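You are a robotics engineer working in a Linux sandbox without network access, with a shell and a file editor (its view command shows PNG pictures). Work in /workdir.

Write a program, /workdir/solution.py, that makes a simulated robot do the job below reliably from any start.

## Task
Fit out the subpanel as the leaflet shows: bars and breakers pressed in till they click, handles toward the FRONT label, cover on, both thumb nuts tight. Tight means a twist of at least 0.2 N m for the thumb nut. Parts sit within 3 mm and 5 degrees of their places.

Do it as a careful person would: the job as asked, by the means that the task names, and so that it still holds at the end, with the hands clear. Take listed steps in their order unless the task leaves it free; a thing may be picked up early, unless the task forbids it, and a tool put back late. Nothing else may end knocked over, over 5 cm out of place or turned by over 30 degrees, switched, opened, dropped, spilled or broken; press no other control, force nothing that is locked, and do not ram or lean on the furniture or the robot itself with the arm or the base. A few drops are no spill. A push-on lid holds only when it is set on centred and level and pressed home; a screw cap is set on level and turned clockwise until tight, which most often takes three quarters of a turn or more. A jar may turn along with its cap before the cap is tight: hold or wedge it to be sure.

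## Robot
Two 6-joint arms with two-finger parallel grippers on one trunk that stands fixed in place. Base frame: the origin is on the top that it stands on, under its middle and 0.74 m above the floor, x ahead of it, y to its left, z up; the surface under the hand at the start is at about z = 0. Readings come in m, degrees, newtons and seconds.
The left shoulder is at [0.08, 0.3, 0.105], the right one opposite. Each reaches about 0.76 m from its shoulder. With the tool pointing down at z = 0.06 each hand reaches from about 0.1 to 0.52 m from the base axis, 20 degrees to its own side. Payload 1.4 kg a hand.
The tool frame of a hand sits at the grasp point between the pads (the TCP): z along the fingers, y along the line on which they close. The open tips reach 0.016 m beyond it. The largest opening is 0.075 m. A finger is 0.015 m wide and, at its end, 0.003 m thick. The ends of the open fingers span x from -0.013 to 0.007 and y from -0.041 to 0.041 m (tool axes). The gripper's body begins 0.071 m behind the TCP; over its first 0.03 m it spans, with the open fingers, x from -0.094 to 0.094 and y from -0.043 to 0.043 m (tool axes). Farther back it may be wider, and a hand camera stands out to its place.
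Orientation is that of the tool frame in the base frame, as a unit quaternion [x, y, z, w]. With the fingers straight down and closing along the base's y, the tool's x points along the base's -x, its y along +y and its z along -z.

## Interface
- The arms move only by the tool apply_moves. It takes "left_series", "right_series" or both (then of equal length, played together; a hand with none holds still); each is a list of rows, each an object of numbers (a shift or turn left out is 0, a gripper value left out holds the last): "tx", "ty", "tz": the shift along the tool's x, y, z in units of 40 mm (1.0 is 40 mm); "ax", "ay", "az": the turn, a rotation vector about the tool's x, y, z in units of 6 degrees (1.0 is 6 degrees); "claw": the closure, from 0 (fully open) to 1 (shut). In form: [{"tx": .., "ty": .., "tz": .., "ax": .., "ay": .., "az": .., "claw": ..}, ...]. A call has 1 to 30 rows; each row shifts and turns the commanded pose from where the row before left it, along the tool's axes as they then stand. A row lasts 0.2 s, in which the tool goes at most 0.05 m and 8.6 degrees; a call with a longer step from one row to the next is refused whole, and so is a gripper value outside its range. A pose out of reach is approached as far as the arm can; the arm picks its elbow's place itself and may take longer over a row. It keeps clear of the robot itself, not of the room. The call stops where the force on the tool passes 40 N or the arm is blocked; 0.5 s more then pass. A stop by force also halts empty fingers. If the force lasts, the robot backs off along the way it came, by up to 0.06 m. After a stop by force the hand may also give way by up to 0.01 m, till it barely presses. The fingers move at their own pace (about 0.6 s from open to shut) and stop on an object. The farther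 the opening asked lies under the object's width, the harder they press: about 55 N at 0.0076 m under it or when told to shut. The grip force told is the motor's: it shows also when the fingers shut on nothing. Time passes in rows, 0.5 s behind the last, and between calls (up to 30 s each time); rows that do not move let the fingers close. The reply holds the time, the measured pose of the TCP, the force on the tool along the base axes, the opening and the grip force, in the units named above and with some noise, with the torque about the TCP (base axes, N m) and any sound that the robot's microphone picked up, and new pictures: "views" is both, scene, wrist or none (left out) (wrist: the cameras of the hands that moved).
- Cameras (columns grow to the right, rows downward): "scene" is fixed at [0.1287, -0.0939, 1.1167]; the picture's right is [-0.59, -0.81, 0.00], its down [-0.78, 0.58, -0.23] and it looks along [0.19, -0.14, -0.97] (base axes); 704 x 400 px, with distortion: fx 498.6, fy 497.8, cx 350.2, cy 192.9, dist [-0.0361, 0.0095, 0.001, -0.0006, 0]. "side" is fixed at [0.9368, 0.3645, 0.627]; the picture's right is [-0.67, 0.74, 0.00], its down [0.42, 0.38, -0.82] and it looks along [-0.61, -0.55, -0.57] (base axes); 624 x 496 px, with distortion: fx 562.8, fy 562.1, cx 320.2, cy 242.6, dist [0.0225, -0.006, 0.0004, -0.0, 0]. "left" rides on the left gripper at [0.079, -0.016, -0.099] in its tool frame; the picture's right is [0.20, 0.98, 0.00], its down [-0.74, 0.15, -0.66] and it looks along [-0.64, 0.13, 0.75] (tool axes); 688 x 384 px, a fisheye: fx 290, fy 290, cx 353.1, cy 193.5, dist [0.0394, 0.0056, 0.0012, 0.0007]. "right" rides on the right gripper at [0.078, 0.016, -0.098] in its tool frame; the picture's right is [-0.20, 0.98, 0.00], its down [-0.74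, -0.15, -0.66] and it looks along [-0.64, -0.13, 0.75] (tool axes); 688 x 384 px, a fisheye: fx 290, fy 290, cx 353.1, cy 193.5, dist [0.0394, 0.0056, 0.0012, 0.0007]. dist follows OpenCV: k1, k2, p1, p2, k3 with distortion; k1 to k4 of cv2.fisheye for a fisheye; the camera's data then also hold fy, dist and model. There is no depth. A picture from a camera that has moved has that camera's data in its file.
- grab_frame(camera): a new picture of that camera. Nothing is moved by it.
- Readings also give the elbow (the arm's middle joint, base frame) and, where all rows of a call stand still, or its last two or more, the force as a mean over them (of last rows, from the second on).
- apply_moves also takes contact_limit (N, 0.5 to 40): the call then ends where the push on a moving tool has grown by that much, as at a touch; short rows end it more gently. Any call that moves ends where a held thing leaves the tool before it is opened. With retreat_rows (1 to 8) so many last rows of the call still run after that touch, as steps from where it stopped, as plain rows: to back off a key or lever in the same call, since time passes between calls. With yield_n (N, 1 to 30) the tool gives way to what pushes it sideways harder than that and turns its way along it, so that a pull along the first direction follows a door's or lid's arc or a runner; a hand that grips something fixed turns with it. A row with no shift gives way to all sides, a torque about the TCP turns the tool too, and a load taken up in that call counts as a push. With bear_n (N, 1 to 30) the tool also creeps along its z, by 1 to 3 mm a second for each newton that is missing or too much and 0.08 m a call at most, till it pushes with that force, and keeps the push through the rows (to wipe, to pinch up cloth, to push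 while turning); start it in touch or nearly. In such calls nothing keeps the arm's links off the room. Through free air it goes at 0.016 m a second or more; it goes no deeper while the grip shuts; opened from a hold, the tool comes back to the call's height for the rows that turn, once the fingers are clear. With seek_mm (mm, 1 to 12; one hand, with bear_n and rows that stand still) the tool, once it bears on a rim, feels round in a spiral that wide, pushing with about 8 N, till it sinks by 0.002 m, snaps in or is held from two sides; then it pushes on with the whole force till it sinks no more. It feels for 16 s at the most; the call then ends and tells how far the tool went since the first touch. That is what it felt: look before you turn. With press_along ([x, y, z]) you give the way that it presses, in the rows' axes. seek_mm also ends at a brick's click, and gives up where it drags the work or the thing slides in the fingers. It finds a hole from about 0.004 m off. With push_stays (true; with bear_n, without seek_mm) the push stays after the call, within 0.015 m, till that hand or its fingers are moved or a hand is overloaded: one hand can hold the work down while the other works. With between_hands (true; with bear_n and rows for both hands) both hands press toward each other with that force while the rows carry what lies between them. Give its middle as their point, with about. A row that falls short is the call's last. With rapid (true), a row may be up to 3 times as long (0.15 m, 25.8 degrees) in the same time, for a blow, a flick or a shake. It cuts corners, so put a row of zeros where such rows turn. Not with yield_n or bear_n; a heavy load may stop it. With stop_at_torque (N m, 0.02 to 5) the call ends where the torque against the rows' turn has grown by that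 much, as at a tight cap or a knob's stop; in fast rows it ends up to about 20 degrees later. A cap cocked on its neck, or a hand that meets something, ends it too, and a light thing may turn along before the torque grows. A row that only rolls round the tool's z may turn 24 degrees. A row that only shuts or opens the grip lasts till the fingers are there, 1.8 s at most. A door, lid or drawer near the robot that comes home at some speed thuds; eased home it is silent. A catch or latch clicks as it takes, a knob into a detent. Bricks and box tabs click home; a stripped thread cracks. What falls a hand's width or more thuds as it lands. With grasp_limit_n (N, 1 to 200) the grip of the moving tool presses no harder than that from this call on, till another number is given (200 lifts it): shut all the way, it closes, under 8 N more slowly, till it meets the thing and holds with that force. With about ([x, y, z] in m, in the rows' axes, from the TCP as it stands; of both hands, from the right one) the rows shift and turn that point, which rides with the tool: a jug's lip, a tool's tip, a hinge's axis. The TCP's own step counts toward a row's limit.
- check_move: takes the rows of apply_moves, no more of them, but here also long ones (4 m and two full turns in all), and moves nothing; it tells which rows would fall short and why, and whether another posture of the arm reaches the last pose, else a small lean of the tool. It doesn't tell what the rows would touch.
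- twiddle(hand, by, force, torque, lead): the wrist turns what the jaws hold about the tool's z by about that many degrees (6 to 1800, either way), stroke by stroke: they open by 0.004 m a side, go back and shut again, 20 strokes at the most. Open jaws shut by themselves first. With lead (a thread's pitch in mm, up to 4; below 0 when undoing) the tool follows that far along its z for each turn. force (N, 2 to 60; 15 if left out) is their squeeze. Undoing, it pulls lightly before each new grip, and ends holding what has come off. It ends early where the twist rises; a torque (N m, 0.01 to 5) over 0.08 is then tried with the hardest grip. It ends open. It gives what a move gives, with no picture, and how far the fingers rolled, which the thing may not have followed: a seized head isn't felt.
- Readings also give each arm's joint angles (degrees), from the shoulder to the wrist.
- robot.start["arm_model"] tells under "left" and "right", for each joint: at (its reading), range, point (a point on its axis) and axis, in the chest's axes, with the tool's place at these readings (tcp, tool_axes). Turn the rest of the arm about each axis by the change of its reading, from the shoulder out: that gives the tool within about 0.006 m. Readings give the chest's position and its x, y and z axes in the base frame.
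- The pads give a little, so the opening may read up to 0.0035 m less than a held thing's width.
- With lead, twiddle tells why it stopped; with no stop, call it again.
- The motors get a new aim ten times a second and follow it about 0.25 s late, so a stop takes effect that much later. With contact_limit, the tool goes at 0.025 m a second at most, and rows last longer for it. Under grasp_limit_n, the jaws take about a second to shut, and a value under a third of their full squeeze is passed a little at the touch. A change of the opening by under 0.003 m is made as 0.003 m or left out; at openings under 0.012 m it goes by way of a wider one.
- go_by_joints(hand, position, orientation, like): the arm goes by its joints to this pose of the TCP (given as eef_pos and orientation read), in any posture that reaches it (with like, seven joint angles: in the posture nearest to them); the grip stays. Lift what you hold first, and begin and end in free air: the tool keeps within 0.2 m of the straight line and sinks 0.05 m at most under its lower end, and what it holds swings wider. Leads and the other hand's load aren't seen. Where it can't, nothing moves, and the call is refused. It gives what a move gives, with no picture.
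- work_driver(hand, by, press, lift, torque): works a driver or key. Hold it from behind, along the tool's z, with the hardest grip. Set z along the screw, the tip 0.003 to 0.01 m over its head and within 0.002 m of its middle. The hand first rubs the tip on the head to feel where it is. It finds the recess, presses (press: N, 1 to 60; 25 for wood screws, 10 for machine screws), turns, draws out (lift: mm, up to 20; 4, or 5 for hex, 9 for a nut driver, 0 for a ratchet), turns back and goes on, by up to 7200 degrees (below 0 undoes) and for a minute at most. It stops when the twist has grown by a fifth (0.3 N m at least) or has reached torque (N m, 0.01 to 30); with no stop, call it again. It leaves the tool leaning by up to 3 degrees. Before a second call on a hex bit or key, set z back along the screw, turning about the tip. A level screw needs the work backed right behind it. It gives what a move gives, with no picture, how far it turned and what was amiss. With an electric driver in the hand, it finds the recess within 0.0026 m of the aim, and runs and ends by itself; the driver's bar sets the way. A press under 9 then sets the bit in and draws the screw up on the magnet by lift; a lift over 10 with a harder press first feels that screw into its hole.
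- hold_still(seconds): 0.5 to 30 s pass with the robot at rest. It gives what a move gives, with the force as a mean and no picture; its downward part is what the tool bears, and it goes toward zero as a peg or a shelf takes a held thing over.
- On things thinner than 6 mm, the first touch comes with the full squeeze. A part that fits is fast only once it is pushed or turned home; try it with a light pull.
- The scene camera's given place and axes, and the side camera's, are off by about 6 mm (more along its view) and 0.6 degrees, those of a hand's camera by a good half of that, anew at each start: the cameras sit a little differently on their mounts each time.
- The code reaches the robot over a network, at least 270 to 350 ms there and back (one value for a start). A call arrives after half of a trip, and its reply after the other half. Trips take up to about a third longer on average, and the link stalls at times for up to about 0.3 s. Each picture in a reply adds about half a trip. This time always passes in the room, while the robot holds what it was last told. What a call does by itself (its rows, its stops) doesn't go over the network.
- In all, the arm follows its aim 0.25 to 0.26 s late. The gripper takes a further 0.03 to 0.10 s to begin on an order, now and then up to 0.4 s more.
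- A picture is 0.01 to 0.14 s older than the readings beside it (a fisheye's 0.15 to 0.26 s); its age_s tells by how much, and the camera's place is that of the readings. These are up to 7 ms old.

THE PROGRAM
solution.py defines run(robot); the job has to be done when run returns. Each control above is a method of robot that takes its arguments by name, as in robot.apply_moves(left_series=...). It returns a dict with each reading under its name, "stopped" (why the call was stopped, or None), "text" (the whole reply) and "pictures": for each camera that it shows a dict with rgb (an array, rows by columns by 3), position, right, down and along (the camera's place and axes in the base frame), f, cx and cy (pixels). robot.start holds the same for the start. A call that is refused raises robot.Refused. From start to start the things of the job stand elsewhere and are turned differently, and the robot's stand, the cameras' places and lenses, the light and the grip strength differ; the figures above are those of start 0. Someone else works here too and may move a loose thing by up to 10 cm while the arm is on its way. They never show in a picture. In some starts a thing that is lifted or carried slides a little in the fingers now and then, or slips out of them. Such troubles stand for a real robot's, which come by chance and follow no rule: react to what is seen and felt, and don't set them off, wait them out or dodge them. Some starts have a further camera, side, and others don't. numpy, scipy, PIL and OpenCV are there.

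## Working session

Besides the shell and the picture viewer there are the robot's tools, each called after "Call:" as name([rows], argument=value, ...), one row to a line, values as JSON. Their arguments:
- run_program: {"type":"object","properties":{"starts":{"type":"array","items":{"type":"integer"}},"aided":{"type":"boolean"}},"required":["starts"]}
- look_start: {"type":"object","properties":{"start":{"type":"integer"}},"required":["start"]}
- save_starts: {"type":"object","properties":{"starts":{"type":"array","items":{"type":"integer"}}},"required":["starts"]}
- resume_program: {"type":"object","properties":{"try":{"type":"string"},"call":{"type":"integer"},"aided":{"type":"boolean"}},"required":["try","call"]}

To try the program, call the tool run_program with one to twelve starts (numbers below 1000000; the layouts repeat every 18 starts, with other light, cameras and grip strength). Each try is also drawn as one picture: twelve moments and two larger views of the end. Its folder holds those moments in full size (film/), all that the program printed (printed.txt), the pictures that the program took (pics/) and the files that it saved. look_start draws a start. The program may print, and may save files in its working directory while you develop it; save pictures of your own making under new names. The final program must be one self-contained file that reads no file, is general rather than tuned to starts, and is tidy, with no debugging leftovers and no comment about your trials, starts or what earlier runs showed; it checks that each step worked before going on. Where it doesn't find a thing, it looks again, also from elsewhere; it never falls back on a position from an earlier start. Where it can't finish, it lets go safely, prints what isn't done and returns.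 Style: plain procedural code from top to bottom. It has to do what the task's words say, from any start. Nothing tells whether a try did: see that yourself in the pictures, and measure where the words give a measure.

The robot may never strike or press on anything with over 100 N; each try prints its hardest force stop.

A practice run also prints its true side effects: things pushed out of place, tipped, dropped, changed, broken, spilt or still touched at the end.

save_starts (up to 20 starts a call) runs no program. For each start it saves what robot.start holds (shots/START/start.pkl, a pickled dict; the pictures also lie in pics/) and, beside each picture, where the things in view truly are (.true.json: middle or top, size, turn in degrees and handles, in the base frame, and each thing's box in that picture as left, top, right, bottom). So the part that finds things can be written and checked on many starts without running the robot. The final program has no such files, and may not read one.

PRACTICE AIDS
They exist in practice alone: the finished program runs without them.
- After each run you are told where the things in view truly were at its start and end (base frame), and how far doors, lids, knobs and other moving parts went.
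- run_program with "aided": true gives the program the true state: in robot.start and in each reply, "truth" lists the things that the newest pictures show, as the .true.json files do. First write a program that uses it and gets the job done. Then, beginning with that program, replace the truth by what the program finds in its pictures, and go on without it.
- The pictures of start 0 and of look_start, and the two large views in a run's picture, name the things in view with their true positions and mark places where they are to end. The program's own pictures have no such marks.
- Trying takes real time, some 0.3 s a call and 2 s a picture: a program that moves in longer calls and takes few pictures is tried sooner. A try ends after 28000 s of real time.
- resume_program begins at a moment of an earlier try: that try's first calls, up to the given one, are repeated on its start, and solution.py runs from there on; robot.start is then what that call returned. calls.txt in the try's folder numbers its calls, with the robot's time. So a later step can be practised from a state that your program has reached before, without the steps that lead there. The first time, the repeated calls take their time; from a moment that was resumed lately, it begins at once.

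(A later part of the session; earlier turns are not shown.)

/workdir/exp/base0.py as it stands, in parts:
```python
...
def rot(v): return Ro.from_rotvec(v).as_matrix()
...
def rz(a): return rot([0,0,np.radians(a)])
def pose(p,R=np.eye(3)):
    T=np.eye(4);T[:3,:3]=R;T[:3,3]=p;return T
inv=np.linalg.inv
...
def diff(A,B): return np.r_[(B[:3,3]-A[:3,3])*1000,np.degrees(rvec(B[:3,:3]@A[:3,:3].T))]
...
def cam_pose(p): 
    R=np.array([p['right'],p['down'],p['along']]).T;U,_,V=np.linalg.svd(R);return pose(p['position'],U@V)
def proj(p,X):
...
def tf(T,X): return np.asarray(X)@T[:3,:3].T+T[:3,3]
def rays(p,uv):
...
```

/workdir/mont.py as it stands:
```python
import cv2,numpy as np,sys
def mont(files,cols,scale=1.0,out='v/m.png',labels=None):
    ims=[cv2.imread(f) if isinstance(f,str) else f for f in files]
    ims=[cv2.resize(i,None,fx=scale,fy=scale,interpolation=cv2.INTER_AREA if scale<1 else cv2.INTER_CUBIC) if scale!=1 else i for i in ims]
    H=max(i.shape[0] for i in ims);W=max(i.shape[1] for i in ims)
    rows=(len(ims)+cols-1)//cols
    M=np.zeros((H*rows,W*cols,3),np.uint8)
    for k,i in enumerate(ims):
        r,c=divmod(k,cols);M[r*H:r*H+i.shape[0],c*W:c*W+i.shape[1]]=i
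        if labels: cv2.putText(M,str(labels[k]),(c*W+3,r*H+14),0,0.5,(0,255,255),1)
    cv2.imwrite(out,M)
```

View /workdir/v/m2.png

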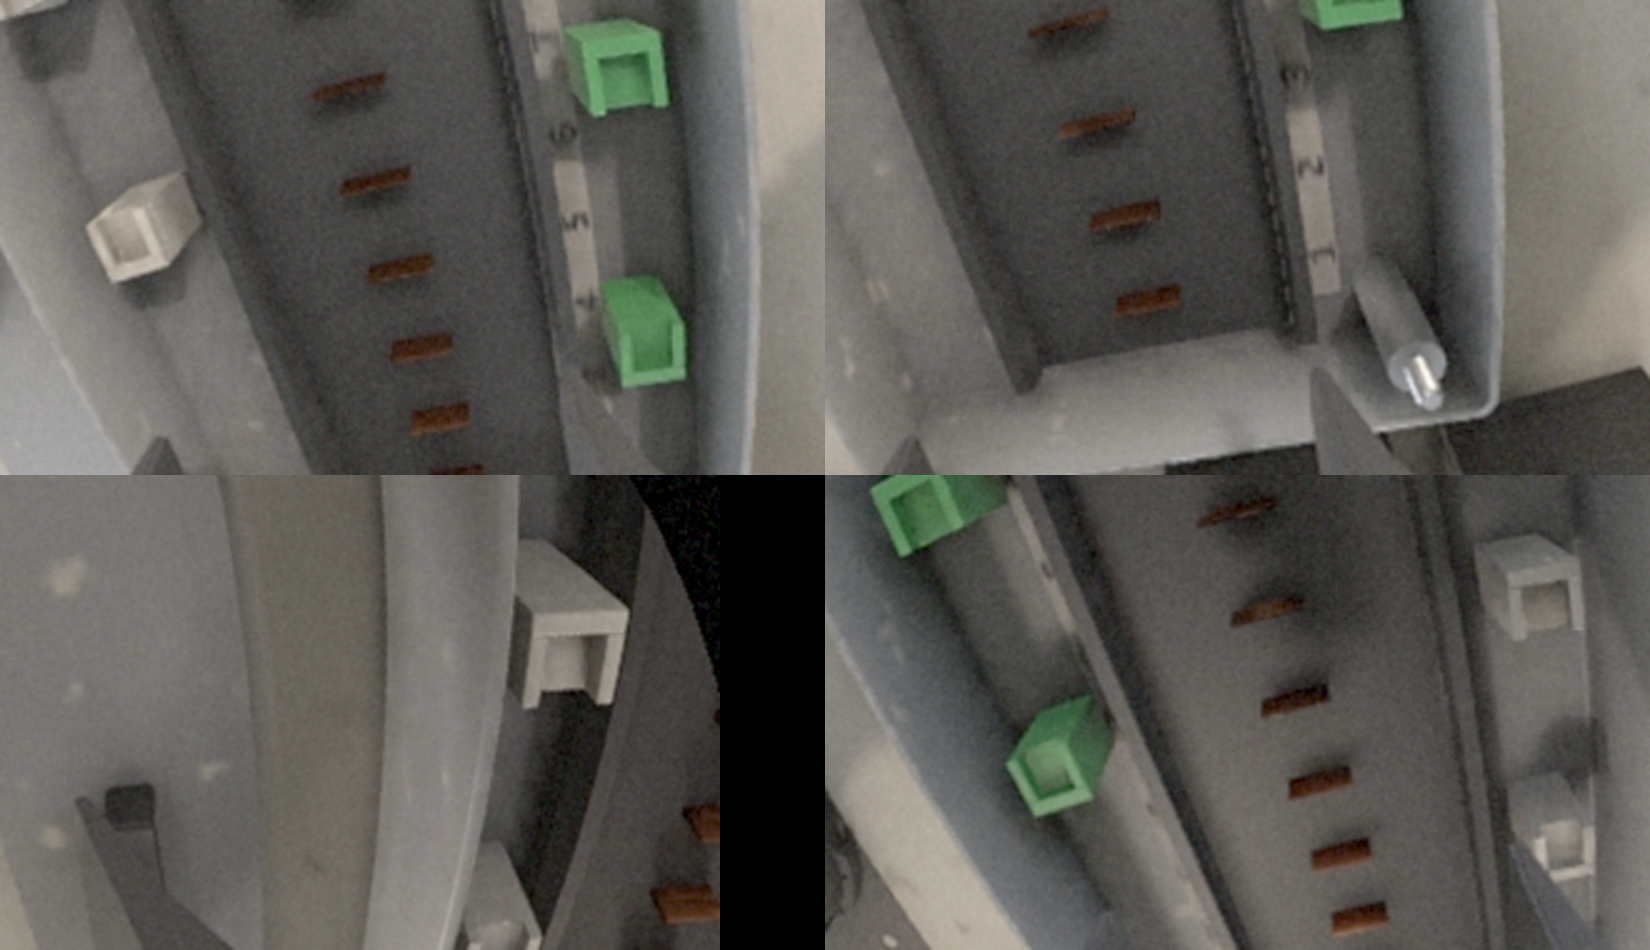

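```bash
cd /workdir; cat > exp/vis0.py <<'E'
exec(open('/workdir/exp/base0.py').read())
from scipy.spatial import ConvexHull
from scipy.optimize import least_squares
import itertools, json, glob, sys
sys.path.insert(0,'/workdir')
from mont import mont
def solid(points,colour):
    pts=np.asarray(points,float)/1000
    hull=ConvexHull(pts)
    planes,face=np.unique(np.round(hull.equations,5)+0.0,axis=0,return_inverse=True)
    edges={tuple(sorted(np.delete(tri,k))) for i,tri in enumerate(hull.simplices) for k in range(3) if face[i]!=face[hull.neighbors[i,k]]}
    mid=(pts.max(0)+pts.min(0))/2
    return dict(points=pts,planes=planes,edges=np.array(sorted(edges)),colour=np.array(colour,float),mid=mid,radius=np.linalg.norm(pts-mid,axis=1).max())
FAST=[False]
def box(x,y,z,colour):
    p=list(itertools.product(x,y,z))
    return dict(points=np.array(p)/1000) if FAST[0] else solid(p,colour)
def post(x,y,r,z,colour,n=16):
    a=np.arange(n)*2*np.pi/n
    p=[(x+r*np.cos(t),y+r*np.sin(t),h) for t in a for h in z]
    return dict(points=np.array(p)/1000) if FAST[0] else solid(p,colour)
TABLE=np.array([150,146,135.])
def cast(world,C,d):
    """world: list of (solids,T). C camera pose. d rays (cam frame)"""
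    D=d@C[:3,:3].T;o=C[:3,3]
    depth=np.where(D[:,2]<-1e-3,-o[2]/np.minimum(D[:,2],-1e-3),9.)+2e-4
    who=np.full(len(d),-1);col=np.tile(TABLE,(len(d),1));nor=np.tile([0,0,1.],(len(d),1));part=who.copy()
    for w,(solids,T) in enumerate(world):
        ol=T[:3,:3].T@(o-T[:3,3]);Dl=D@T[:3,:3]
        for j,s in enumerate(solids):
            v=s['mid']-ol;i=np.nonzero(Dl@v>np.sqrt(max(v@v-s['radius']**2,0))-1e-9 if v@v>s['radius']**2 else np.ones(len(d),bool))[0]
            if not len(i): continue
            N=s['planes'][:,:3];den=Dl[i]@N.T;den[np.abs(den)<1e-9]=1e-9;t=-(N@ol+s['planes'][:,3])/den
            ent=np.where(den<0,t,-np.inf);f=ent.argmax(1);t0=ent.max(1);t1=np.where(den>0,t,np.inf).min(1)
            h=(t0<t1)&(t0>0)&(t0<depth[i]);i=i[h]
            depth[i]=t0[h];who[i]=w;part[i]=j;col[i]=s['colour'];nor[i]=N[f[h]]@T[:3,:3].T
    return depth,who,part,col,nor
def edge_samples(pic,C,world,w,gap=4.0,side=1.2):
    solids,T=world[w];M=inv(C)@T;H,W=pic['rgb'].shape[:2]
    A=np.concatenate([s['points'][s['edges'][:,0]] for s in solids]);B=np.concatenate([s['points'][s['edges'][:,1]] for s in solids])
    sid=np.concatenate([[j]*len(s['edges']) for j,s in enumerate(solids)]);ev=np.concatenate([s['edges'] for s in solids])
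    L=np.linalg.norm(proj(pic,tf(M,A))-proj(pic,tf(M,B)),axis=1)
    n=np.clip(np.round(L/gap),L>1.0,150).astype(int);e=np.repeat(np.arange(len(n)),n)
    fr=(np.arange(len(e))-np.repeat(np.cumsum(n)-n,n)+.5)/n[e]
    X=A[e]+(B[e]-A[e])*fr[:,None];Xc=tf(M,X);p=proj(pic,Xc)
    t=proj(pic,tf(M,X+(B[e]-A[e])*1e-3))-p;t/=np.linalg.norm(t,axis=1,keepdims=True)+1e-12;nn=t[:,::-1]*[1,-1]
    ok=(p[:,0]>4)&(p[:,0]<W-5)&(p[:,1]>4)&(p[:,1]<H-5)&(Xc[:,2]>0.01)
    if pic['model']=='fisheye': ok&=np.hypot(p[:,0]-pic['cx'],p[:,1]-pic['cy'])<335
    X,Xc,p,nn,e,fr=X[ok],Xc[ok],p[ok],nn[ok],e[ok],fr[ok];k=len(X)
    dep,who,part,col,nor=cast(world,C,rays(pic,np.concatenate([p-side*nn,p+side*nn,p])))
    r=np.linalg.norm(Xc,axis=1)
    mine=(who[:2*k]==w)&(part[:2*k]==np.tile(sid[e],2))
    seen=(dep[2*k:]>r-0.0012)&(mine[:k]|mine[k:])
    for a in (slice(0,k),slice(k,2*k)): seen&=(dep[a]>r-0.012)|mine[a]
    shade=0.72+0.28*nor[:,2:3];c=(col*shade)[k:2*k]-(col*shade)[:k]
    crease=(nor[:k]*nor[k:2*k]).sum(1)<0.7
    differ=np.abs(col[:k]-col[k:2*k]).max(1)>10
    ok=seen&(differ|crease)&(col[:k,0]>=0)&(col[k:2*k,0]>=0)
    return dict(X=X[ok],p=p[ok],n=nn[ok],c=c[ok],sid=sid[e][ok],ev=ev[e][ok],fr=fr[ok],differ=differ[ok])
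def profile(pic,S,reach):
    img=pic.setdefault('soft',cv2.GaussianBlur(pic['rgb'].astype(np.float32),(0,0),0.6))
    d=np.arange(-reach-.5,reach+.51,0.5);t=S['n'][:,::-1]*[1,-1];v=0
    for s in (-1.3,0,1.3):
        m=(S['p'][:,None]+S['n'][:,None]*d[None,:,None]+t[:,None]*s).astype(np.float32)
        v=v+cv2.remap(img,m[...,0],m[...,1],cv2.INTER_LINEAR,borderMode=cv2.BORDER_REPLICATE)/3
    g=v[:,2:]-v[:,:-2];c=S['c']/(np.linalg.norm(S['c'],axis=1,keepdims=True)+1e-6)
    resp=(g*c[:,None]).sum(2)
    loose=np.linalg.norm(S['c'],axis=1)<60
    resp[loose]=np.abs(g[loose].sum(2))/1.73
    return d[1:-1],resp/(v[:,1:-1].mean(2)+25)
def match(pic,S,reach):
    d,r=profile(pic,S,reach)
    sc=r*np.exp(-0.5*(d/(reach*0.7))**2);pk=np.zeros_like(r,bool);pk[:,1:-1]=(r[:,1:-1]>=r[:,2:])&(r[:,1:-1]>r[:,:-2])
    j=np.clip(np.where(pk,sc,-1).argmax(1),1,len(d)-2);i=np.arange(len(j));a,b,c=r[i,j-1],r[i,j],r[i,j+1]
    off=d[j]+0.5*np.clip(0.5*(a-c)/np.minimum(a-2*b+c,-1e-6),-.5,.5)
    return off,np.clip((b-0.03)/0.12,0,1)*pk[i,j]
def nudge(T,x): return T@pose(x[:3],rot(x[3:]))
def load(f):
    p=json.load(open(f[:-4]+'.json'));p['rgb']=cv2.imread(f)[...,::-1].copy();p['file']=f;return p
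def overlay(pic,S,z=2,crop=None,w=None,gam=0.65):
    im=(255*(pic['rgb'][...,::-1]/255.)**gam).astype(np.uint8);im=cv2.resize(im,None,fx=z,fy=z,interpolation=cv2.INTER_CUBIC)
    for k,q in enumerate(S['p']): 
        u=((q+.5)*z-.5).round().astype(int)
        if 0<=u[1]<im.shape[0]-1 and 0<=u[0]<im.shape[1]-1: im[u[1]:u[1]+1+(z>2),u[0]:u[0]+1+(z>2)]=(0,255,255) if w is None or w[k]>0.2 else (255,0,255)
    if crop is not None: im=im[crop[1]*z:crop[3]*z,crop[0]*z:crop[2]*z]
    return im
E
cat > exp/geo1.py <<'E'
exec(open('/workdir/exp/vis0.py').read())
G=dict(wh=50,wt=2,fl=3,pz=6,ry=37.5,rw=4,rh=14,px=155,pitch=26,bl=9,bt=1,bh=16,kx=73,kc=29.5,ky=62,kw=8.5,kl=7.5,kh=32,kd=8,ki=5.5,ke=3,sx=150.5,sy=64.5,sr=6,sh=50,tr=3)
STEEL=(125,128,135);PAN=(40,40,42);COP=(110,45,20);GRN=(50,150,70);WHT=(185,180,170)
def enclosure(g):
    g=type('g',(),g);s=[]
    for a in (-1,1):
        s.append(box((-168,168),(a*85,a*(85-g.wt)),(0,g.wh),STEEL));s.append(box((a*168,a*(168-g.wt)),(-85,85),(0,g.wh),STEEL))
        s.append(box((-g.px,g.px),(a*g.ry,a*(g.ry+g.rw)),(g.fl,g.rh),PAN))
        s.append(post(a*g.sx,a*g.sy,g.sr,(g.fl,g.sh),STEEL));s.append(post(a*g.sx,a*g.sy,g.tr,(g.sh,66),(190,190,190)))
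        col=WHT if a>0 else GRN
        for b in (-1,1):
            x=a*g.kc+b*g.kx/2;y=a*g.ky
            s.append(box((x-g.kl,x+g.kl),(y-g.kw,y+g.kw),(g.fl,g.kh-g.kd),col))
            s.append(box((x+b*(g.kl-g.ke),x+b*g.kl),(y-g.kw,y+g.kw),(g.kh-g.kd,g.kh),col))
            for c in (-1,1): s.append(box((x-g.kl,x+g.kl),(y+c*g.ki,y+c*g.kw),(g.kh-g.kd,g.kh),col))
    s.append(box((-167,167),(-84,84),(0,g.fl),(100,100,102)))
    s.append(box((-g.px,g.px),(-g.ry,g.ry),(g.fl,g.pz),PAN))
    for k in range(12):
        x=(k-5.5)*g.pitch;s.append(box((x-g.bt,x+g.bt),(-g.bl,g.bl),(g.pz,g.bh),COP))
    return s
def finger_mask(pic,S,hand):
    u,v=S['p'].T
    if hand=='left': u=2*353.1-u
    poly=np.array([(150,384),(150,330),(252,170),(285,165),(305,305),(440,305),(418,140),(440,138),(565,270),(565,384)],np.float32)
    ok=np.array([cv2.pointPolygonTest(poly,(float(a),float(b)),False)<0 for a,b in zip(u,v)])
    return {k:x[ok] for k,x in S.items()}
def coarse(pic,C,world,w,hand):
    S=finger_mask(pic,edge_samples(pic,C,world,w),hand)
    keep=np.linalg.norm(S['c'],axis=1)>60;S={k:x[keep] for k,x in S.items()}
    img=cv2.GaussianBlur(np.log(pic['rgb']+20.).astype(np.float32),(0,0),1.5)
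    gx,gy=cv2.Sobel(img,-1,1,0),cv2.Sobel(img,-1,0,1);c=S['c']/np.linalg.norm(S['c'],axis=1,keepdims=True)
    Xc=tf(inv(C)@world[w][1],S['X']);best=[]
    a=np.radians(np.arange(-6,6.1,.5))
    for x in itertools.product(a,a,a[::3]):
        p=np.clip(proj(pic,Xc@rot(x)).round().astype(int),0,[687,383]);g=gx[p[:,1],p[:,0]]*S['n'][:,:1]+gy[p[:,1],p[:,0]]*S['n'][:,1:]
        best.append((np.clip((g*c).sum(1),-.3,.8).mean(),x))
    s,x=max(best);return C@pose([0,0,0],rot(x))
def fitcam(pic,C,world,w,hand,reaches=(8,6,4,3,2)):
    for reach in reaches:
        S=finger_mask(pic,edge_samples(pic,C,world,w),hand);off,wt=match(pic,S,reach);q=S['p']+S['n']*off[:,None];X=tf(world[w][1],S['X'])
        f=lambda x:((proj(pic,tf(inv(nudge(C,x)),X))-q)*S['n']).sum(1)*np.sqrt(wt)
        o=least_squares(f,np.zeros(6),loss='cauchy',f_scale=reach/4,x_scale=[.001]*3+[.005]*3);C=nudge(C,o.x)
    return C,S,wt,np.median(np.abs(o.fun[wt>.3]))
if __name__=='__main__':
    E=pose([.25,-.283,0],rz(-88));world=[(enclosure(G),E)]
    F=sorted(glob.glob('runs/004_start4/pics/*right.png'))[1:15];out=[];ims=[]
    for f in F:
        pic=load(f);C0=cam_pose(pic);C=coarse(pic,C0,world,0,'right');C,S,wt,e=fitcam(pic,C,world,0,'right')
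        print(f[-13:],diff(C0,C),e,len(wt));out.append((f,C));ims.append(overlay(pic,S,2,w=wt))
    pickle.dump(out,open('exp/cams4.pkl','wb'))
    mont([ims[i][:560] for i in (4,6)],1,out='v/m1.png')
E
time python3 exp/geo1.py
```

```text
002_right.png [ -7.6867   7.8271 -10.4631  -1.7307  -3.9239  -0.1819] 0.5520759775916645 581
004_right.png [-0.9882  9.1875 -9.4866 -2.4003 -2.2294 -0.5775] 0.4295231800202024 951
007_right.png [-6.9519  3.8224 -4.4556 -1.1571 -2.7102  0.0066] 0.3732633497806084 1165
009_right.png [-18.4065   0.2819 -14.9744  -2.4064  -4.8488  -0.2897] 0.4000339488347079 1233
012_right.png [ 7.4991  2.6217  7.4388  2.3606  0.8634 -0.1219] 0.6374180858525282 1307
014_right.png [-8.2355  6.8008 -3.2404 -1.0795 -3.3099 -0.5563] 0.5136023633557248 822
017_right.png [-5.8168  6.5427 -2.6593 -1.3475 -2.6461  1.0052] 0.5542046342900224 883
019_right.png [-7.9879  5.6253 -5.9229 -0.1213 -2.9314 -0.2275] 0.48309549374231936 686
022_right.png [-13.9866   6.9859  -5.1245  -0.8094  -4.9125  -0.2231] 0.4521035221235333 816
025_right.png [ -9.2894   8.9988 -12.299   -2.0816  -4.2181  -0.4483] 0.37501405930350895 1374
027_right.png [ -8.915   17.6534 -10.1061  -3.3487  -4.789   -0.0497] 0.5619030093196018 939
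030_right.png [-10.2446   4.8032  -8.862   -2.2939  -5.6549  -0.2298] 0.5215042653264415 1112
032_right.png [ 1.1624 -4.4646 -3.2528 -0.0643 -2.0352 -4.4857] 0.6500319681799417 771
035_right.png [ 0.0603 -8.6239 -4.1336  0.3762 -0.6397  1.5696] 0.5205486621551391 1032
real	0m10.897s
user	0m10.809s
sys	0m0.216s
```

View /workdir/v/m1.png

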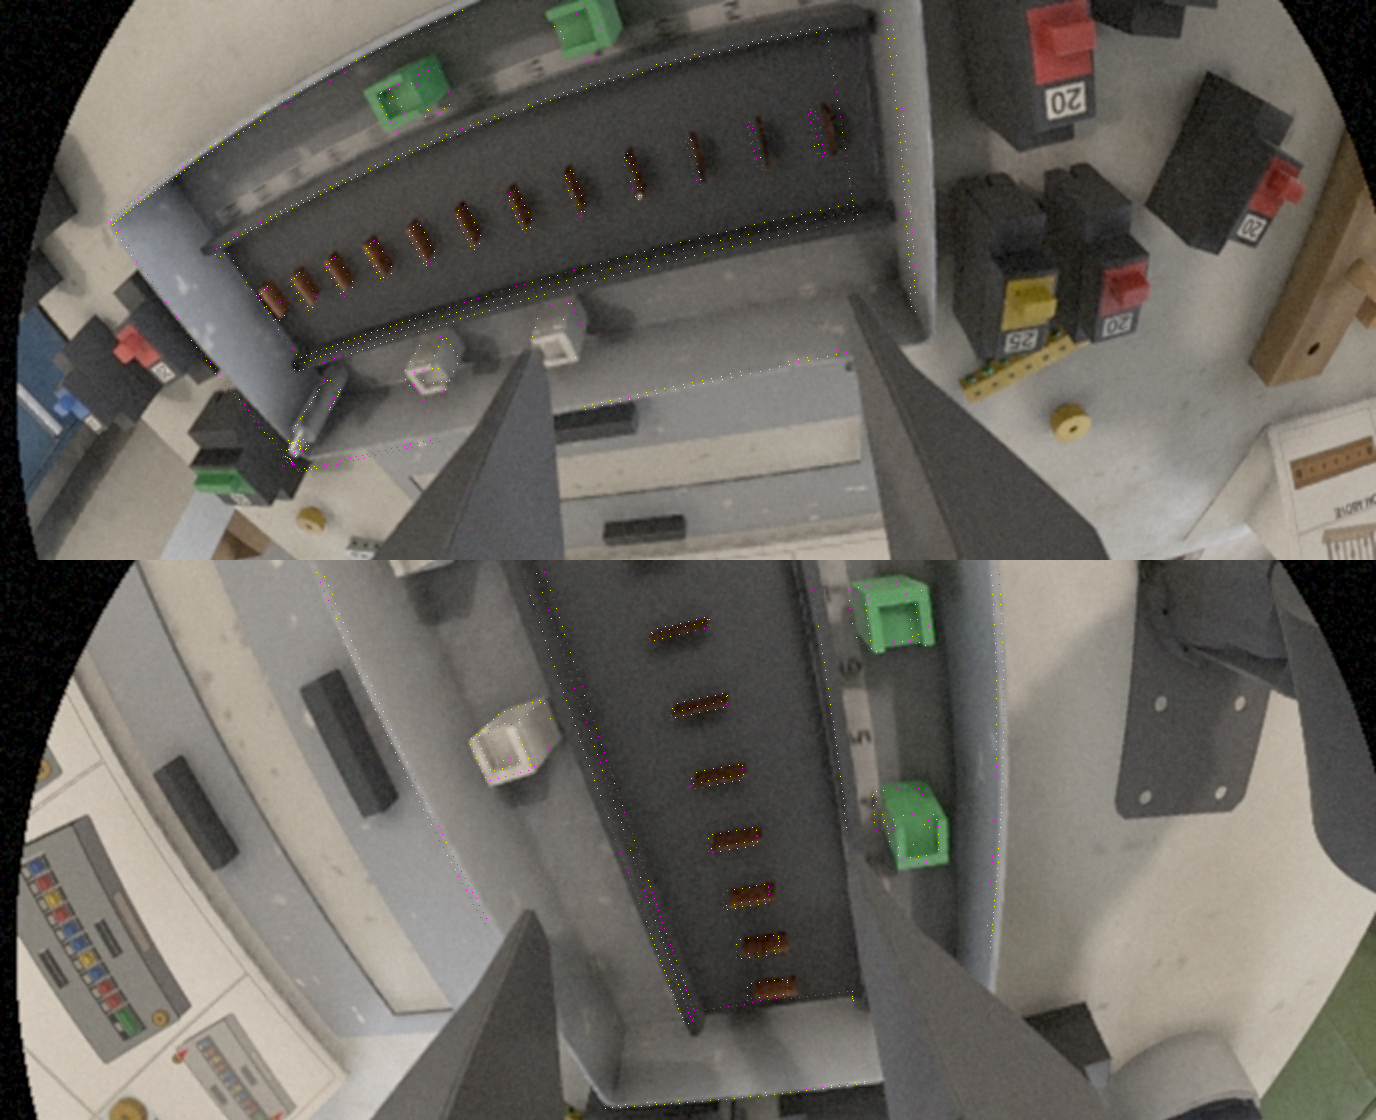

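```bash
cd /workdir; cat >> exp/vis0.py <<'E'
def positions(shape,g,S):
    FAST[0]=True;s=shape(g);FAST[0]=False
    P=np.concatenate([x['points'] for x in s]);o=np.cumsum([0]+[len(x['points']) for x in s])[S['sid']]
    a,b=P[o+S['ev'][:,0]],P[o+S['ev'][:,1]];return a+(b-a)*S['fr'][:,None]
def bundle(shape,G,free,views,mask,reaches,prior=3.0):
    """views: list of [pic,C,T,hand,others]; refine C and geometry"""
    G=dict(G)
    for reach in reaches:
        sol=shape(G);D=[]
        for pic,C,T,hand,others in views:
            S=mask(pic,edge_samples(pic,C,[(sol,T)]+others,0,gap=3),hand);off,wt=match(pic,S,reach);q=S['p']+S['n']*off[:,None]
            X0=positions(shape,G,S);dX=[positions(shape,{**G,k:G[k]+1},S)-X0 for k in free];D.append((S,q,wt,X0,np.array(dX)))
        x=np.zeros(len(free)+6*len(views));n=len(free)
        for it in range(6):
            Hs=np.eye(len(x))*1e-6;Hs[:n,:n]+=np.eye(n)/prior**2;b=np.zeros(len(x));b[:n]=x[:n]/prior**2;E=[]
            for i,((pic,C,T,hand,_),(S,q,wt,X0,dX)) in enumerate(zip(views,D)):
                ix=np.r_[np.arange(n),n+6*i+np.arange(6)]
                f=lambda y:((proj(pic,tf(inv(nudge(C,y[n:]*1e-3))@T,X0+np.tensordot(y[:n],dX,1)))-q)*S['n']).sum(1)
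                r=f(x[ix]);J=np.array([(f(x[ix]+e*.1)-r)/.1 for e in np.eye(len(ix))]).T
                w=wt/(1+(r/(reach/4))**2);Hs[np.ix_(ix,ix)]+=J.T@(J*w[:,None]);b[ix]+=J.T@(r*w);E.append(np.median(np.abs(r[wt>.3])))
            x-=np.linalg.solve(Hs,b)
        for j,k in enumerate(free): G[k]=round(float(G[k]+x[j]),2)
        for i,v in enumerate(views): v[1]=nudge(v[1],x[n+6*i:n+6*i+6]*1e-3)
    print(G,np.round(E,2));return G,D
E
cat > exp/geo2.py <<'E'
exec(open('/workdir/exp/geo1.py').read().split("if __name__")[0])
G.update(px=160,pitch=25.7,ry=38)
E=pose([.25,-.283,0],rz(-88));views=[]
def add(f,E,hand):
    pic=load(f);C0=cam_pose(pic);best=[]
    world=[(enclosure(G),E)]
    Cc=coarse(pic,C0,world,0,hand)
    for dz in (-.012,0,.012):
      for dx in (-.01,.01):
        C=coarse(pic,pose([dx,0,dz])@C0,world,0,hand)
        C,S,wt,e=fitcam(pic,C,world,0,hand);off,wt=match(pic,S,2);best.append(((wt*np.exp(-off**2)).sum(),C))
    C=max(best,key=lambda b:b[0])[1];views.append([pic,C,E,hand,[]])
for f in sorted(glob.glob('runs/004_start4/pics/*right.png'))[2:15]: add(f,E,'right')
for k in (48,49,51): add(f'runs/005_start0/pics/0{k}_right.png',pose([.296,-.202,0],rz(-91)),'right')
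G,D=bundle(enclosure,G,list(G),views,finger_mask,(6,6,4,4,3,3,2,2,2))
for v in views: print(v[0]['file'][-13:],diff(cam_pose(v[0]),v[1]))
pickle.dump((G,[(v[0]['file'],v[1]) for v in views]),open('exp/cams4.pkl','wb'))
mont([overlay(views[i][0],D[i][0],2,w=D[i][2])[:500] for i in (3,5,8)],1,out='v/m1.png')
E
time python3 exp/geo2.py
```

```text
{'wh': 52.92, 'wt': 2.79, 'fl': -1.58, 'pz': 11.9, 'ry': 37.0, 'rw': 2.47, 'rh': 22.55, 'px': 156.51, 'pitch': 25.33, 'bl': 8.93, 'bt': 1.11, 'bh': 21.49, 'kx': 72.59, 'kc': 30.06, 'ky': 62.12, 'kw': 8.63, 'kl': 8.39, 'kh': 35.78, 'kd': 4.27, 'ki': 5.3, 'ke': 4.21, 'sx': 150.18, 'sy': 63.92, 'sr': 7.42, 'sh': 53.22, 'tr': 3.35} [0.27 0.33 0.37 0.36 0.27 0.35 0.32 0.51 0.38 0.31 0.33 0.36 0.32 0.39 0.37 0.31]
004_right.png [-3.2318  8.6128 -9.6284 -2.3483 -2.9558 -0.5705]
007_right.png [ -6.1057   8.3072 -11.2156  -2.3214  -3.7304  -0.5892]
009_right.png [-6.9684  5.0964 -9.5502 -3.0925 -2.6131 -0.5803]
012_right.png [ -6.3949  10.1261 -12.0638  -0.7491  -4.4823  -0.6145]
014_right.png [-9.1259  6.772  -1.5235 -1.0464 -3.6161 -0.5555]
017_right.png [-10.2465   6.9512  -1.4477  -1.1745  -3.8885  -0.5506]
019_right.png [-12.1062   9.4287  -4.685   -0.0561  -4.1887  -0.6162]
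022_right.png [-23.9133   1.4233 -17.8668   1.9412  -6.6298  -1.3756]
025_right.png [ -4.957    8.4187 -10.8561  -2.0693  -3.6704  -0.4582]
027_right.png [-0.8776 -2.0354 -7.5065 -2.4988 -3.0216 -0.3894]
030_right.png [-1.6675 -1.9667 -7.4556 -2.569  -3.2517 -0.3914]
032_right.png [-3.8707 -4.7826 -9.8209 -3.0484 -1.6413 -0.4335]
035_right.png [-4.8801  6.767  -9.5559 -2.8857 -2.7286 -0.7177]
048_right.png [-13.6588   0.0178   2.7967  -0.4389  -2.8215   0.495 ]
049_right.png [-16.3283   0.4833   2.2713   1.1731  -3.0132   0.5573]
051_right.png [-16.9031   0.3641   1.8831   1.5252  -3.188    0.4702]
real	1m24.671s
user	1m29.305s
sys	0m0.443s
```

View /workdir/v/m1.png

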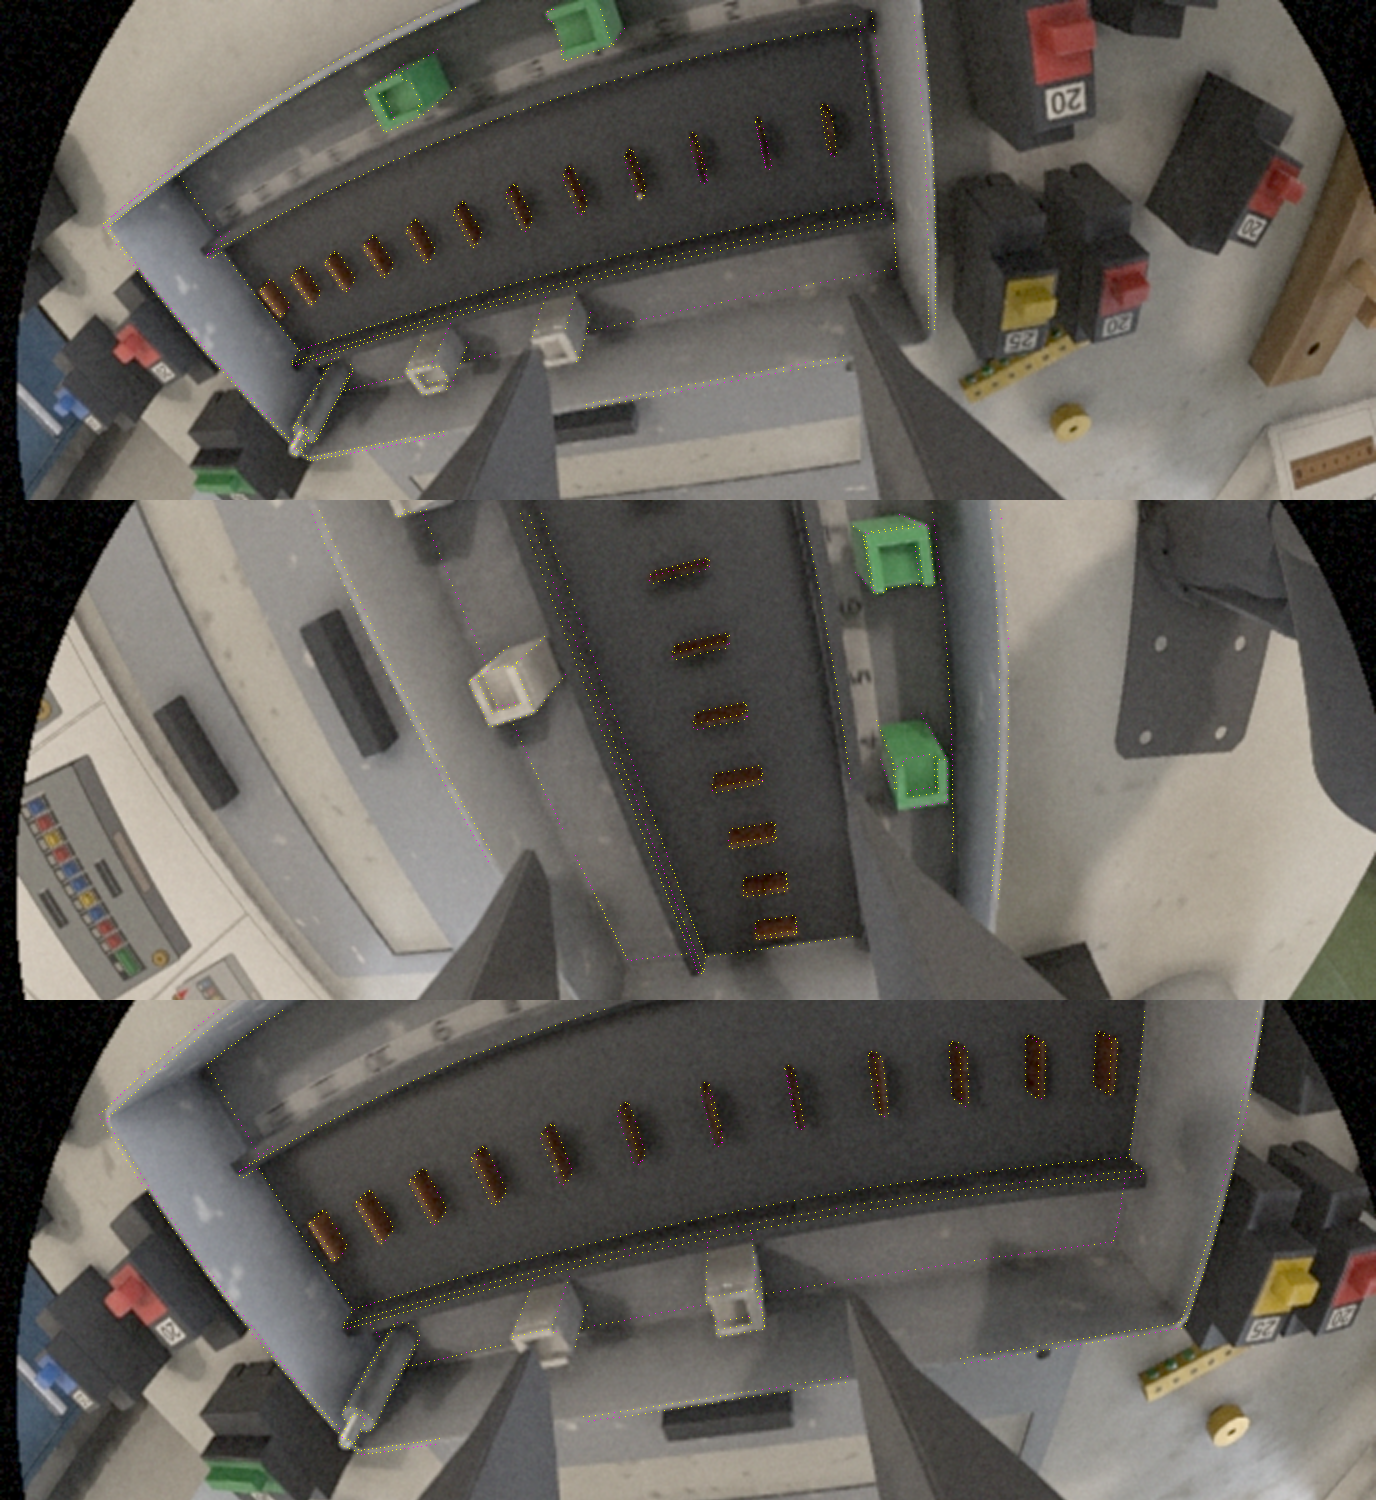

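```bash
cd /workdir; cat > exp/geo3.py <<'E'
exec(open('/workdir/exp/geo1.py').read().split("if __name__")[0])
G,V=pickle.load(open('exp/cams4.pkl','rb'))
E4=pose([.25,-.283,0],rz(-88));E0=pose([.296,-.202,0],rz(-91))
views=[[load(f),C,E4 if 'start4' in f else E0,'right',[]] for f,C in V]
views[7][1]=cam_pose(views[7][0])@inv(cam_pose(views[4][0]))@views[4][1]
G.update(fl=2,pitch=25.4,ry=38,rw=3,rh=20,px=158,kd=7,ke=3,wt=2,kl=8)
G,D=bundle(enclosure,G,[k for k in G if k not in('pitch','fl')],views,finger_mask,(3,3,2,2,2))
G,D=bundle(enclosure,G,[k for k in G if k not in('pitch','wh')],views,finger_mask,(2,2,1.5))
for v in views: print(v[0]['file'][-13:],diff(cam_pose(v[0]),v[1]))
pickle.dump((G,[(v[0]['file'],v[1]) for v in views]),open('exp/cams4b.pkl','wb'))
c=[(5,(400,0,530,180)),(5,(190,0,320,180)),(6,(380,0,510,180)),(10,(370,0,500,180))]
mont([overlay(views[i][0],D[i][0],4,crop=cr,w=D[i][2],gam=.5) for i,cr in c],4,out='v/m1.png')
E
time python3 exp/geo3.py
```

```text
{'wh': 54.82, 'wt': 2.82, 'fl': 2, 'pz': 13.39, 'ry': 37.13, 'rw': 2.38, 'rh': 24.31, 'px': 156.78, 'pitch': 25.4, 'bl': 8.92, 'bt': 1.13, 'bh': 22.92, 'kx': 72.71, 'kc': 30.11, 'ky': 62.19, 'kw': 8.61, 'kl': 8.37, 'kh': 37.54, 'kd': 4.29, 'ki': 5.31, 'ke': 4.25, 'sx': 150.43, 'sy': 64.03, 'sr': 7.42, 'sh': 54.91, 'tr': 3.46} [0.25 0.32 0.33 0.34 0.26 0.34 0.27 0.3  0.36 0.31 0.33 0.32 0.31 0.38 0.36 0.34]Traceback (most recent call last):
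  File "/workdir/exp/geo3.py", line 8, in <module>
    G,D=bundle(enclosure,G,[k for k in G if k not in('pitch','wh')],views,finger_mask,(2,2,1.5))
        ~~~~~~^^^^^^^^^^^^^^^^^^^^^^^^^^^^^^^^^^^^^^^^^^^^^^^^^^^^^^^^^^^^^^^^^^^^^^^^^^^^^^^^^^
  File "<string>", line 95, in bundle
  File "<string>", line 16, in enclosure
  File "<string>", line 17, in box
  File "<string>", line 9, in solid
  File "scipy/spatial/_qhull.pyx", line 2492, in scipy.spatial._qhull.ConvexHull.__init__
  File "scipy/spatial/_qhull.pyx", line 356, in scipy.spatial._qhull._Qhull.__init__
scipy.spatial._qhull.QhullError: QH6154 Qhull precision error: Initial simplex is flat (facet 1 is coplanar with the interior point)

While executing:  | qhull i Qt
Options selected for Qhull 2020.2.r 2020/08/31:
  run-id 1205734105  incidence  Qtriangulate  _pre-merge  _zero-centrum
  _max-width 0.33  Error-roundoff 2.1e-16  _one-merge 1.4e-15
  _near-inside 7.2e-15  Visible-distance 4.1e-16  U-max-coplanar 4.1e-16
  Width-outside 8.2e-16  _wide-facet 2.5e-15  _maxoutside 1.6e-15

precision problems (corrected unless 'Q0' or an error)
      2 degenerate hyperplanes recomputed with gaussian elimination
      2 nearly singular or axis-parallel hyperplanes
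      2 zero divisors during back substitute
      3 zero divisors during gaussian elimination

The input to qhull appears to be less than 3 dimensional, or a
computation has overflowed.

Qhull could not construct a clearly convex simplex from points:
- p1(v4): -0.17 -0.084     0
- p2(v3): -0.17 0.084     0
- p4(v2):  0.17 -0.084     0
- p0(v1): -0.17 -0.084     0

The center point is coplanar with a facet, or a vertex is coplanar
with a neighboring facet.  The maximum round off error for
computing distances is 2.1e-16.  The center point, facets and distances
to the center point are as follows:

center point  -0.0835   -0.042        0

facet p2 p4 p0 distance=    0
facet p1 p4 p0 distance= -0.042
facet p1 p2 p0 distance= -0.084
facet p1 p2 p4 distance=    0

These points either have a maximum or minimum x-coordinate, or
they maximize the determinant for k coordinates.  Trial points
are first selected from points that maximize a coordinate.

The min and max coordinates for each dimension are:
  0:    -0.167     0.167  difference= 0.334
  1:    -0.084     0.084  difference= 0.168
  2:         0         0  difference=    0

If the input should be full dimensional, you have several options that
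may determine an initial simplex:
  - use 'QJ'  to joggle the input and make it full dimensional
  - use 'QbB' to scale the points to the unit cube
  - use 'QR0' to randomly rotate the input for different maximum points
  - use 'Qs'  to search all points for the initial simplex
  - use 'En'  to specify a maximum roundoff error less than 2.1e-16.
  - trace execution with 'T3' to see the determinant for each point.

If the input is lower dimensional:
  - use 'QJ' to joggle the input and make it full dimensional
  - use 'Qbk:0Bk:0' to delete coordinate k from the input.  You should
    pick the coordinate with the least range.  The hull will have the
    correct topology.
  - determine the flat containing the points, rotate the points
    into a coordinate plane, and delete the other coordinates.
  - add one or more points to make the input full dimensional.


real	0m8.260s
user	0m11.896s
sys	0m0.194s
```

View /workdir/v/m1.png

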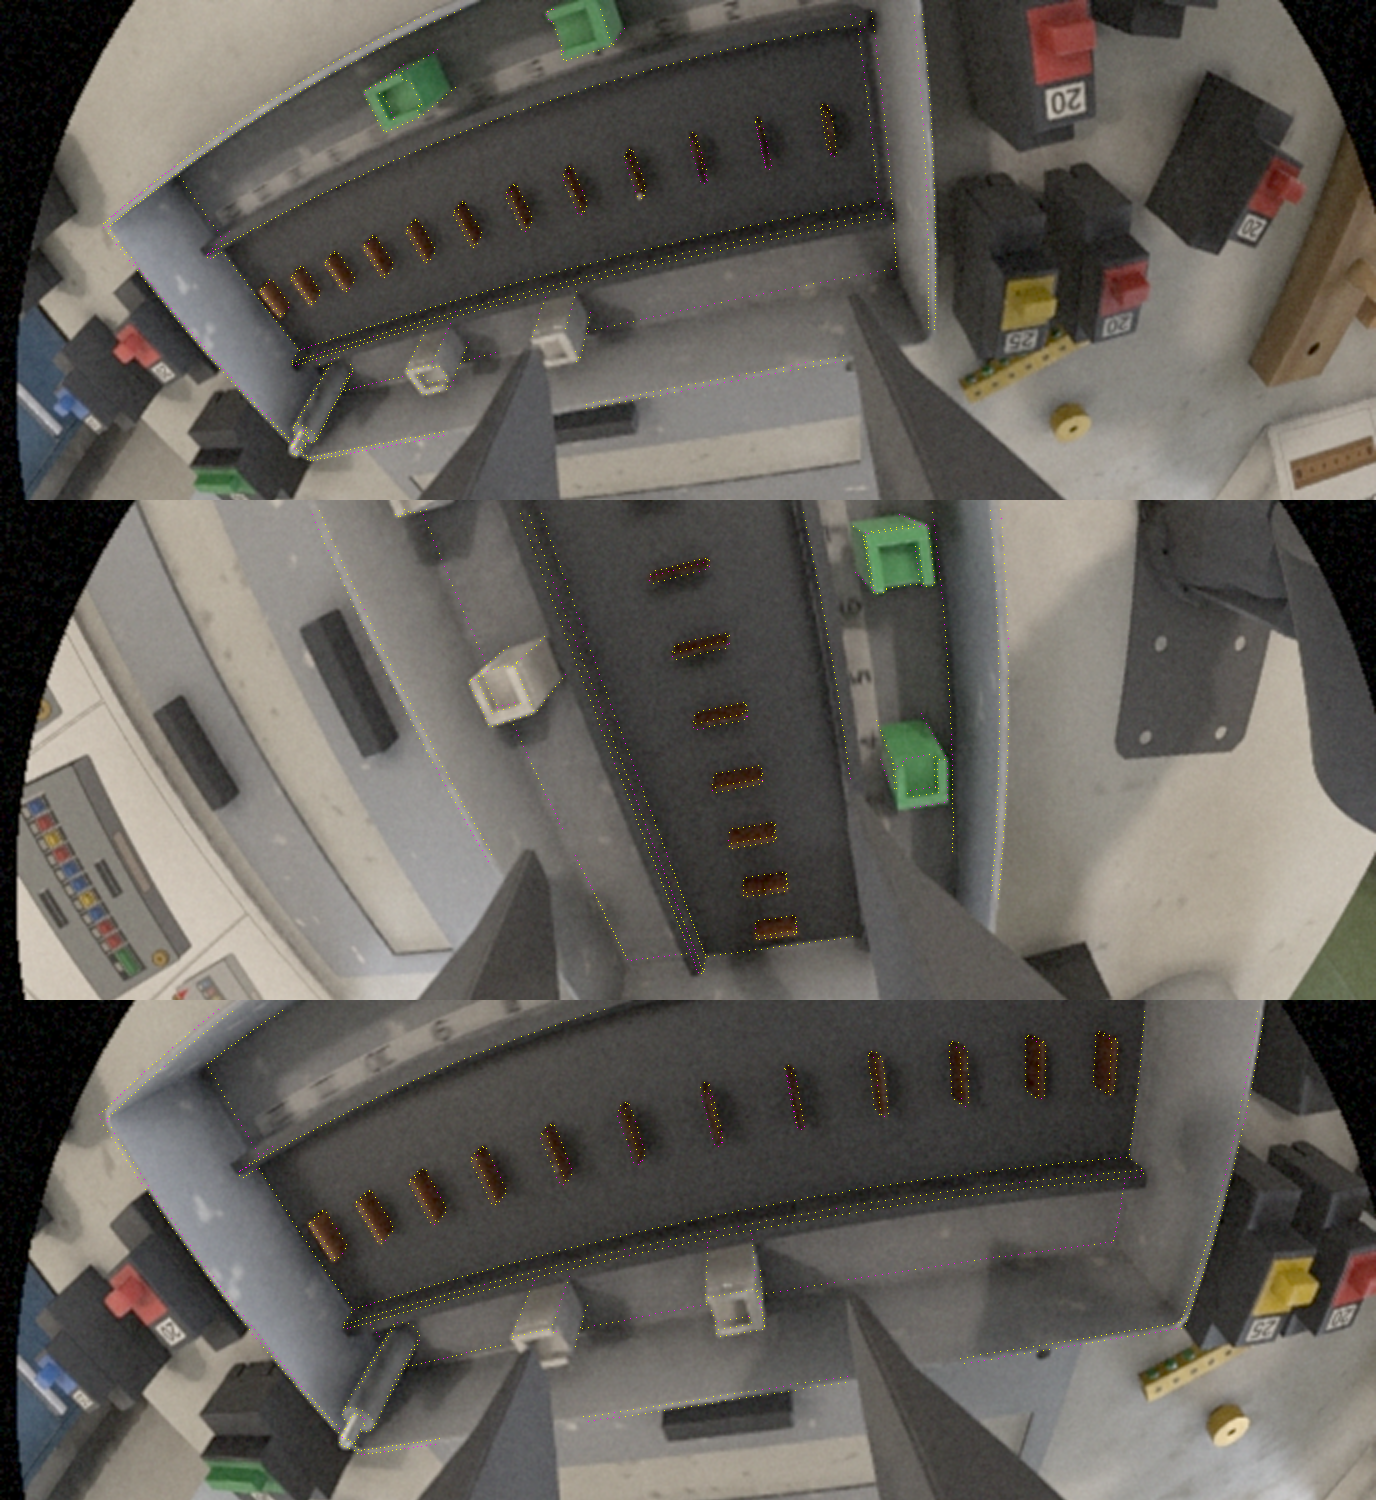

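```bash
cd /workdir; sed -i 's/(g.sh,66)/(g.sh,g.st)/; s/(0,g.fl),(100/(-20,g.fl),(100/; s/tr=3)$/tr=3,st=66)/' exp/geo1.py; cat > exp/geo3.py <<'E'
exec(open('/workdir/exp/geo1.py').read().split("if __name__")[0])
G,V=pickle.load(open('exp/cams4.pkl','rb'))
E4=pose([.25,-.283,0],rz(-88));E0=pose([.296,-.202,0],rz(-91))
views=[[load(f),C,E4 if 'start4' in f else E0,'right',[]] for f,C in V]
views[7][1]=cam_pose(views[7][0])@inv(cam_pose(views[4][0]))@views[4][1]
G.update(fl=2,pitch=25.4,ry=38,rw=3,rh=22,px=158,kd=7,ke=3,wt=2,kl=8,st=66,wh=54,sh=54,pz=12.5,bh=22,kh=36.5)
G,D=bundle(enclosure,G,[k for k in G if k not in('pitch','wh')],views,finger_mask,(3,3,2,2,2,2,1.5))
for v in views: print(v[0]['file'][-13:],diff(cam_pose(v[0]),v[1]))
pickle.dump((G,[(v[0]['file'],v[1]) for v in views]),open('exp/cams4b.pkl','wb'))
c=[(5,(410,0,510,170)),(5,(220,0,320,170)),(6,(390,0,490,170)),(10,(380,0,480,170))]
mont([overlay(views[i][0],D[i][0],4,crop=cr,w=D[i][2],gam=.5) for i,cr in c],4,out='v/m1.png')
E
time python3 exp/geo3.py 2>&1 | tail -22
```

```text
{'wh': 54, 'wt': 2.89, 'fl': 6.78, 'pz': 9.39, 'ry': 39.35, 'rw': 0.05, 'rh': 24.08, 'px': 158.69, 'pitch': 25.4, 'bl': 8.9, 'bt': 0.85, 'bh': 21.47, 'kx': 72.71, 'kc': 30.12, 'ky': 62.16, 'kw': 8.65, 'kl': 8.54, 'kh': 36.86, 'kd': 4.3, 'ki': 5.32, 'ke': 4.45, 'sx': 150.36, 'sy': 63.97, 'sr': 7.41, 'sh': 54.2, 'tr': 3.41, 'st': 65.97} [0.25 0.27 0.28 0.31 0.32 0.33 0.32 0.34 0.29 0.28 0.3  0.27 0.28 0.32 0.29 0.3 ]
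004_right.png [-5.239   8.0718 -9.2028 -2.2657 -3.4744 -0.5346]
007_right.png [ -6.2692   7.9129 -10.3741  -2.267   -3.8065  -0.5702]
009_right.png [-7.7879  5.0266 -9.5197 -3.1526 -2.9279 -0.5922]
012_right.png [ -6.8283  10.8187 -12.093   -0.8385  -4.72    -0.6957]
014_right.png [-15.4418   6.2342  -2.3083  -0.9447  -5.2925  -0.5909]
017_right.png [-13.5228   6.7153  -1.4511  -1.144   -4.9095  -0.582 ]
019_right.png [-13.3548   9.1096  -3.8936   0.0509  -4.5603  -0.802 ]
022_right.png [-14.5946   7.4032  -1.9315  -1.0323  -5.1141  -0.3903]
025_right.png [ -5.8374   8.6008 -10.4033  -2.1429  -4.      -0.4694]
027_right.png [-9.0206 -1.3875 -5.4458 -2.398  -5.1605 -0.4299]
030_right.png [-3.2574 -1.4918 -5.9549 -2.5188 -3.7718 -0.449 ]
032_right.png [-3.354  -4.9647 -8.7295 -3.0182 -1.5144 -0.5474]
035_right.png [-6.5436  6.5668 -9.2999 -2.879  -3.2305 -0.714 ]
048_right.png [-16.7223  -1.4515   1.7162  -0.1558  -4.0262   0.7763]
049_right.png [-16.8305   0.8907   2.8972   1.0649  -3.2172   0.5174]
051_right.png [-16.6582   0.348    3.1413   1.4989  -3.1232   0.4963]
real	0m7.837s
user	0m11.484s
sys	0m0.164s
```

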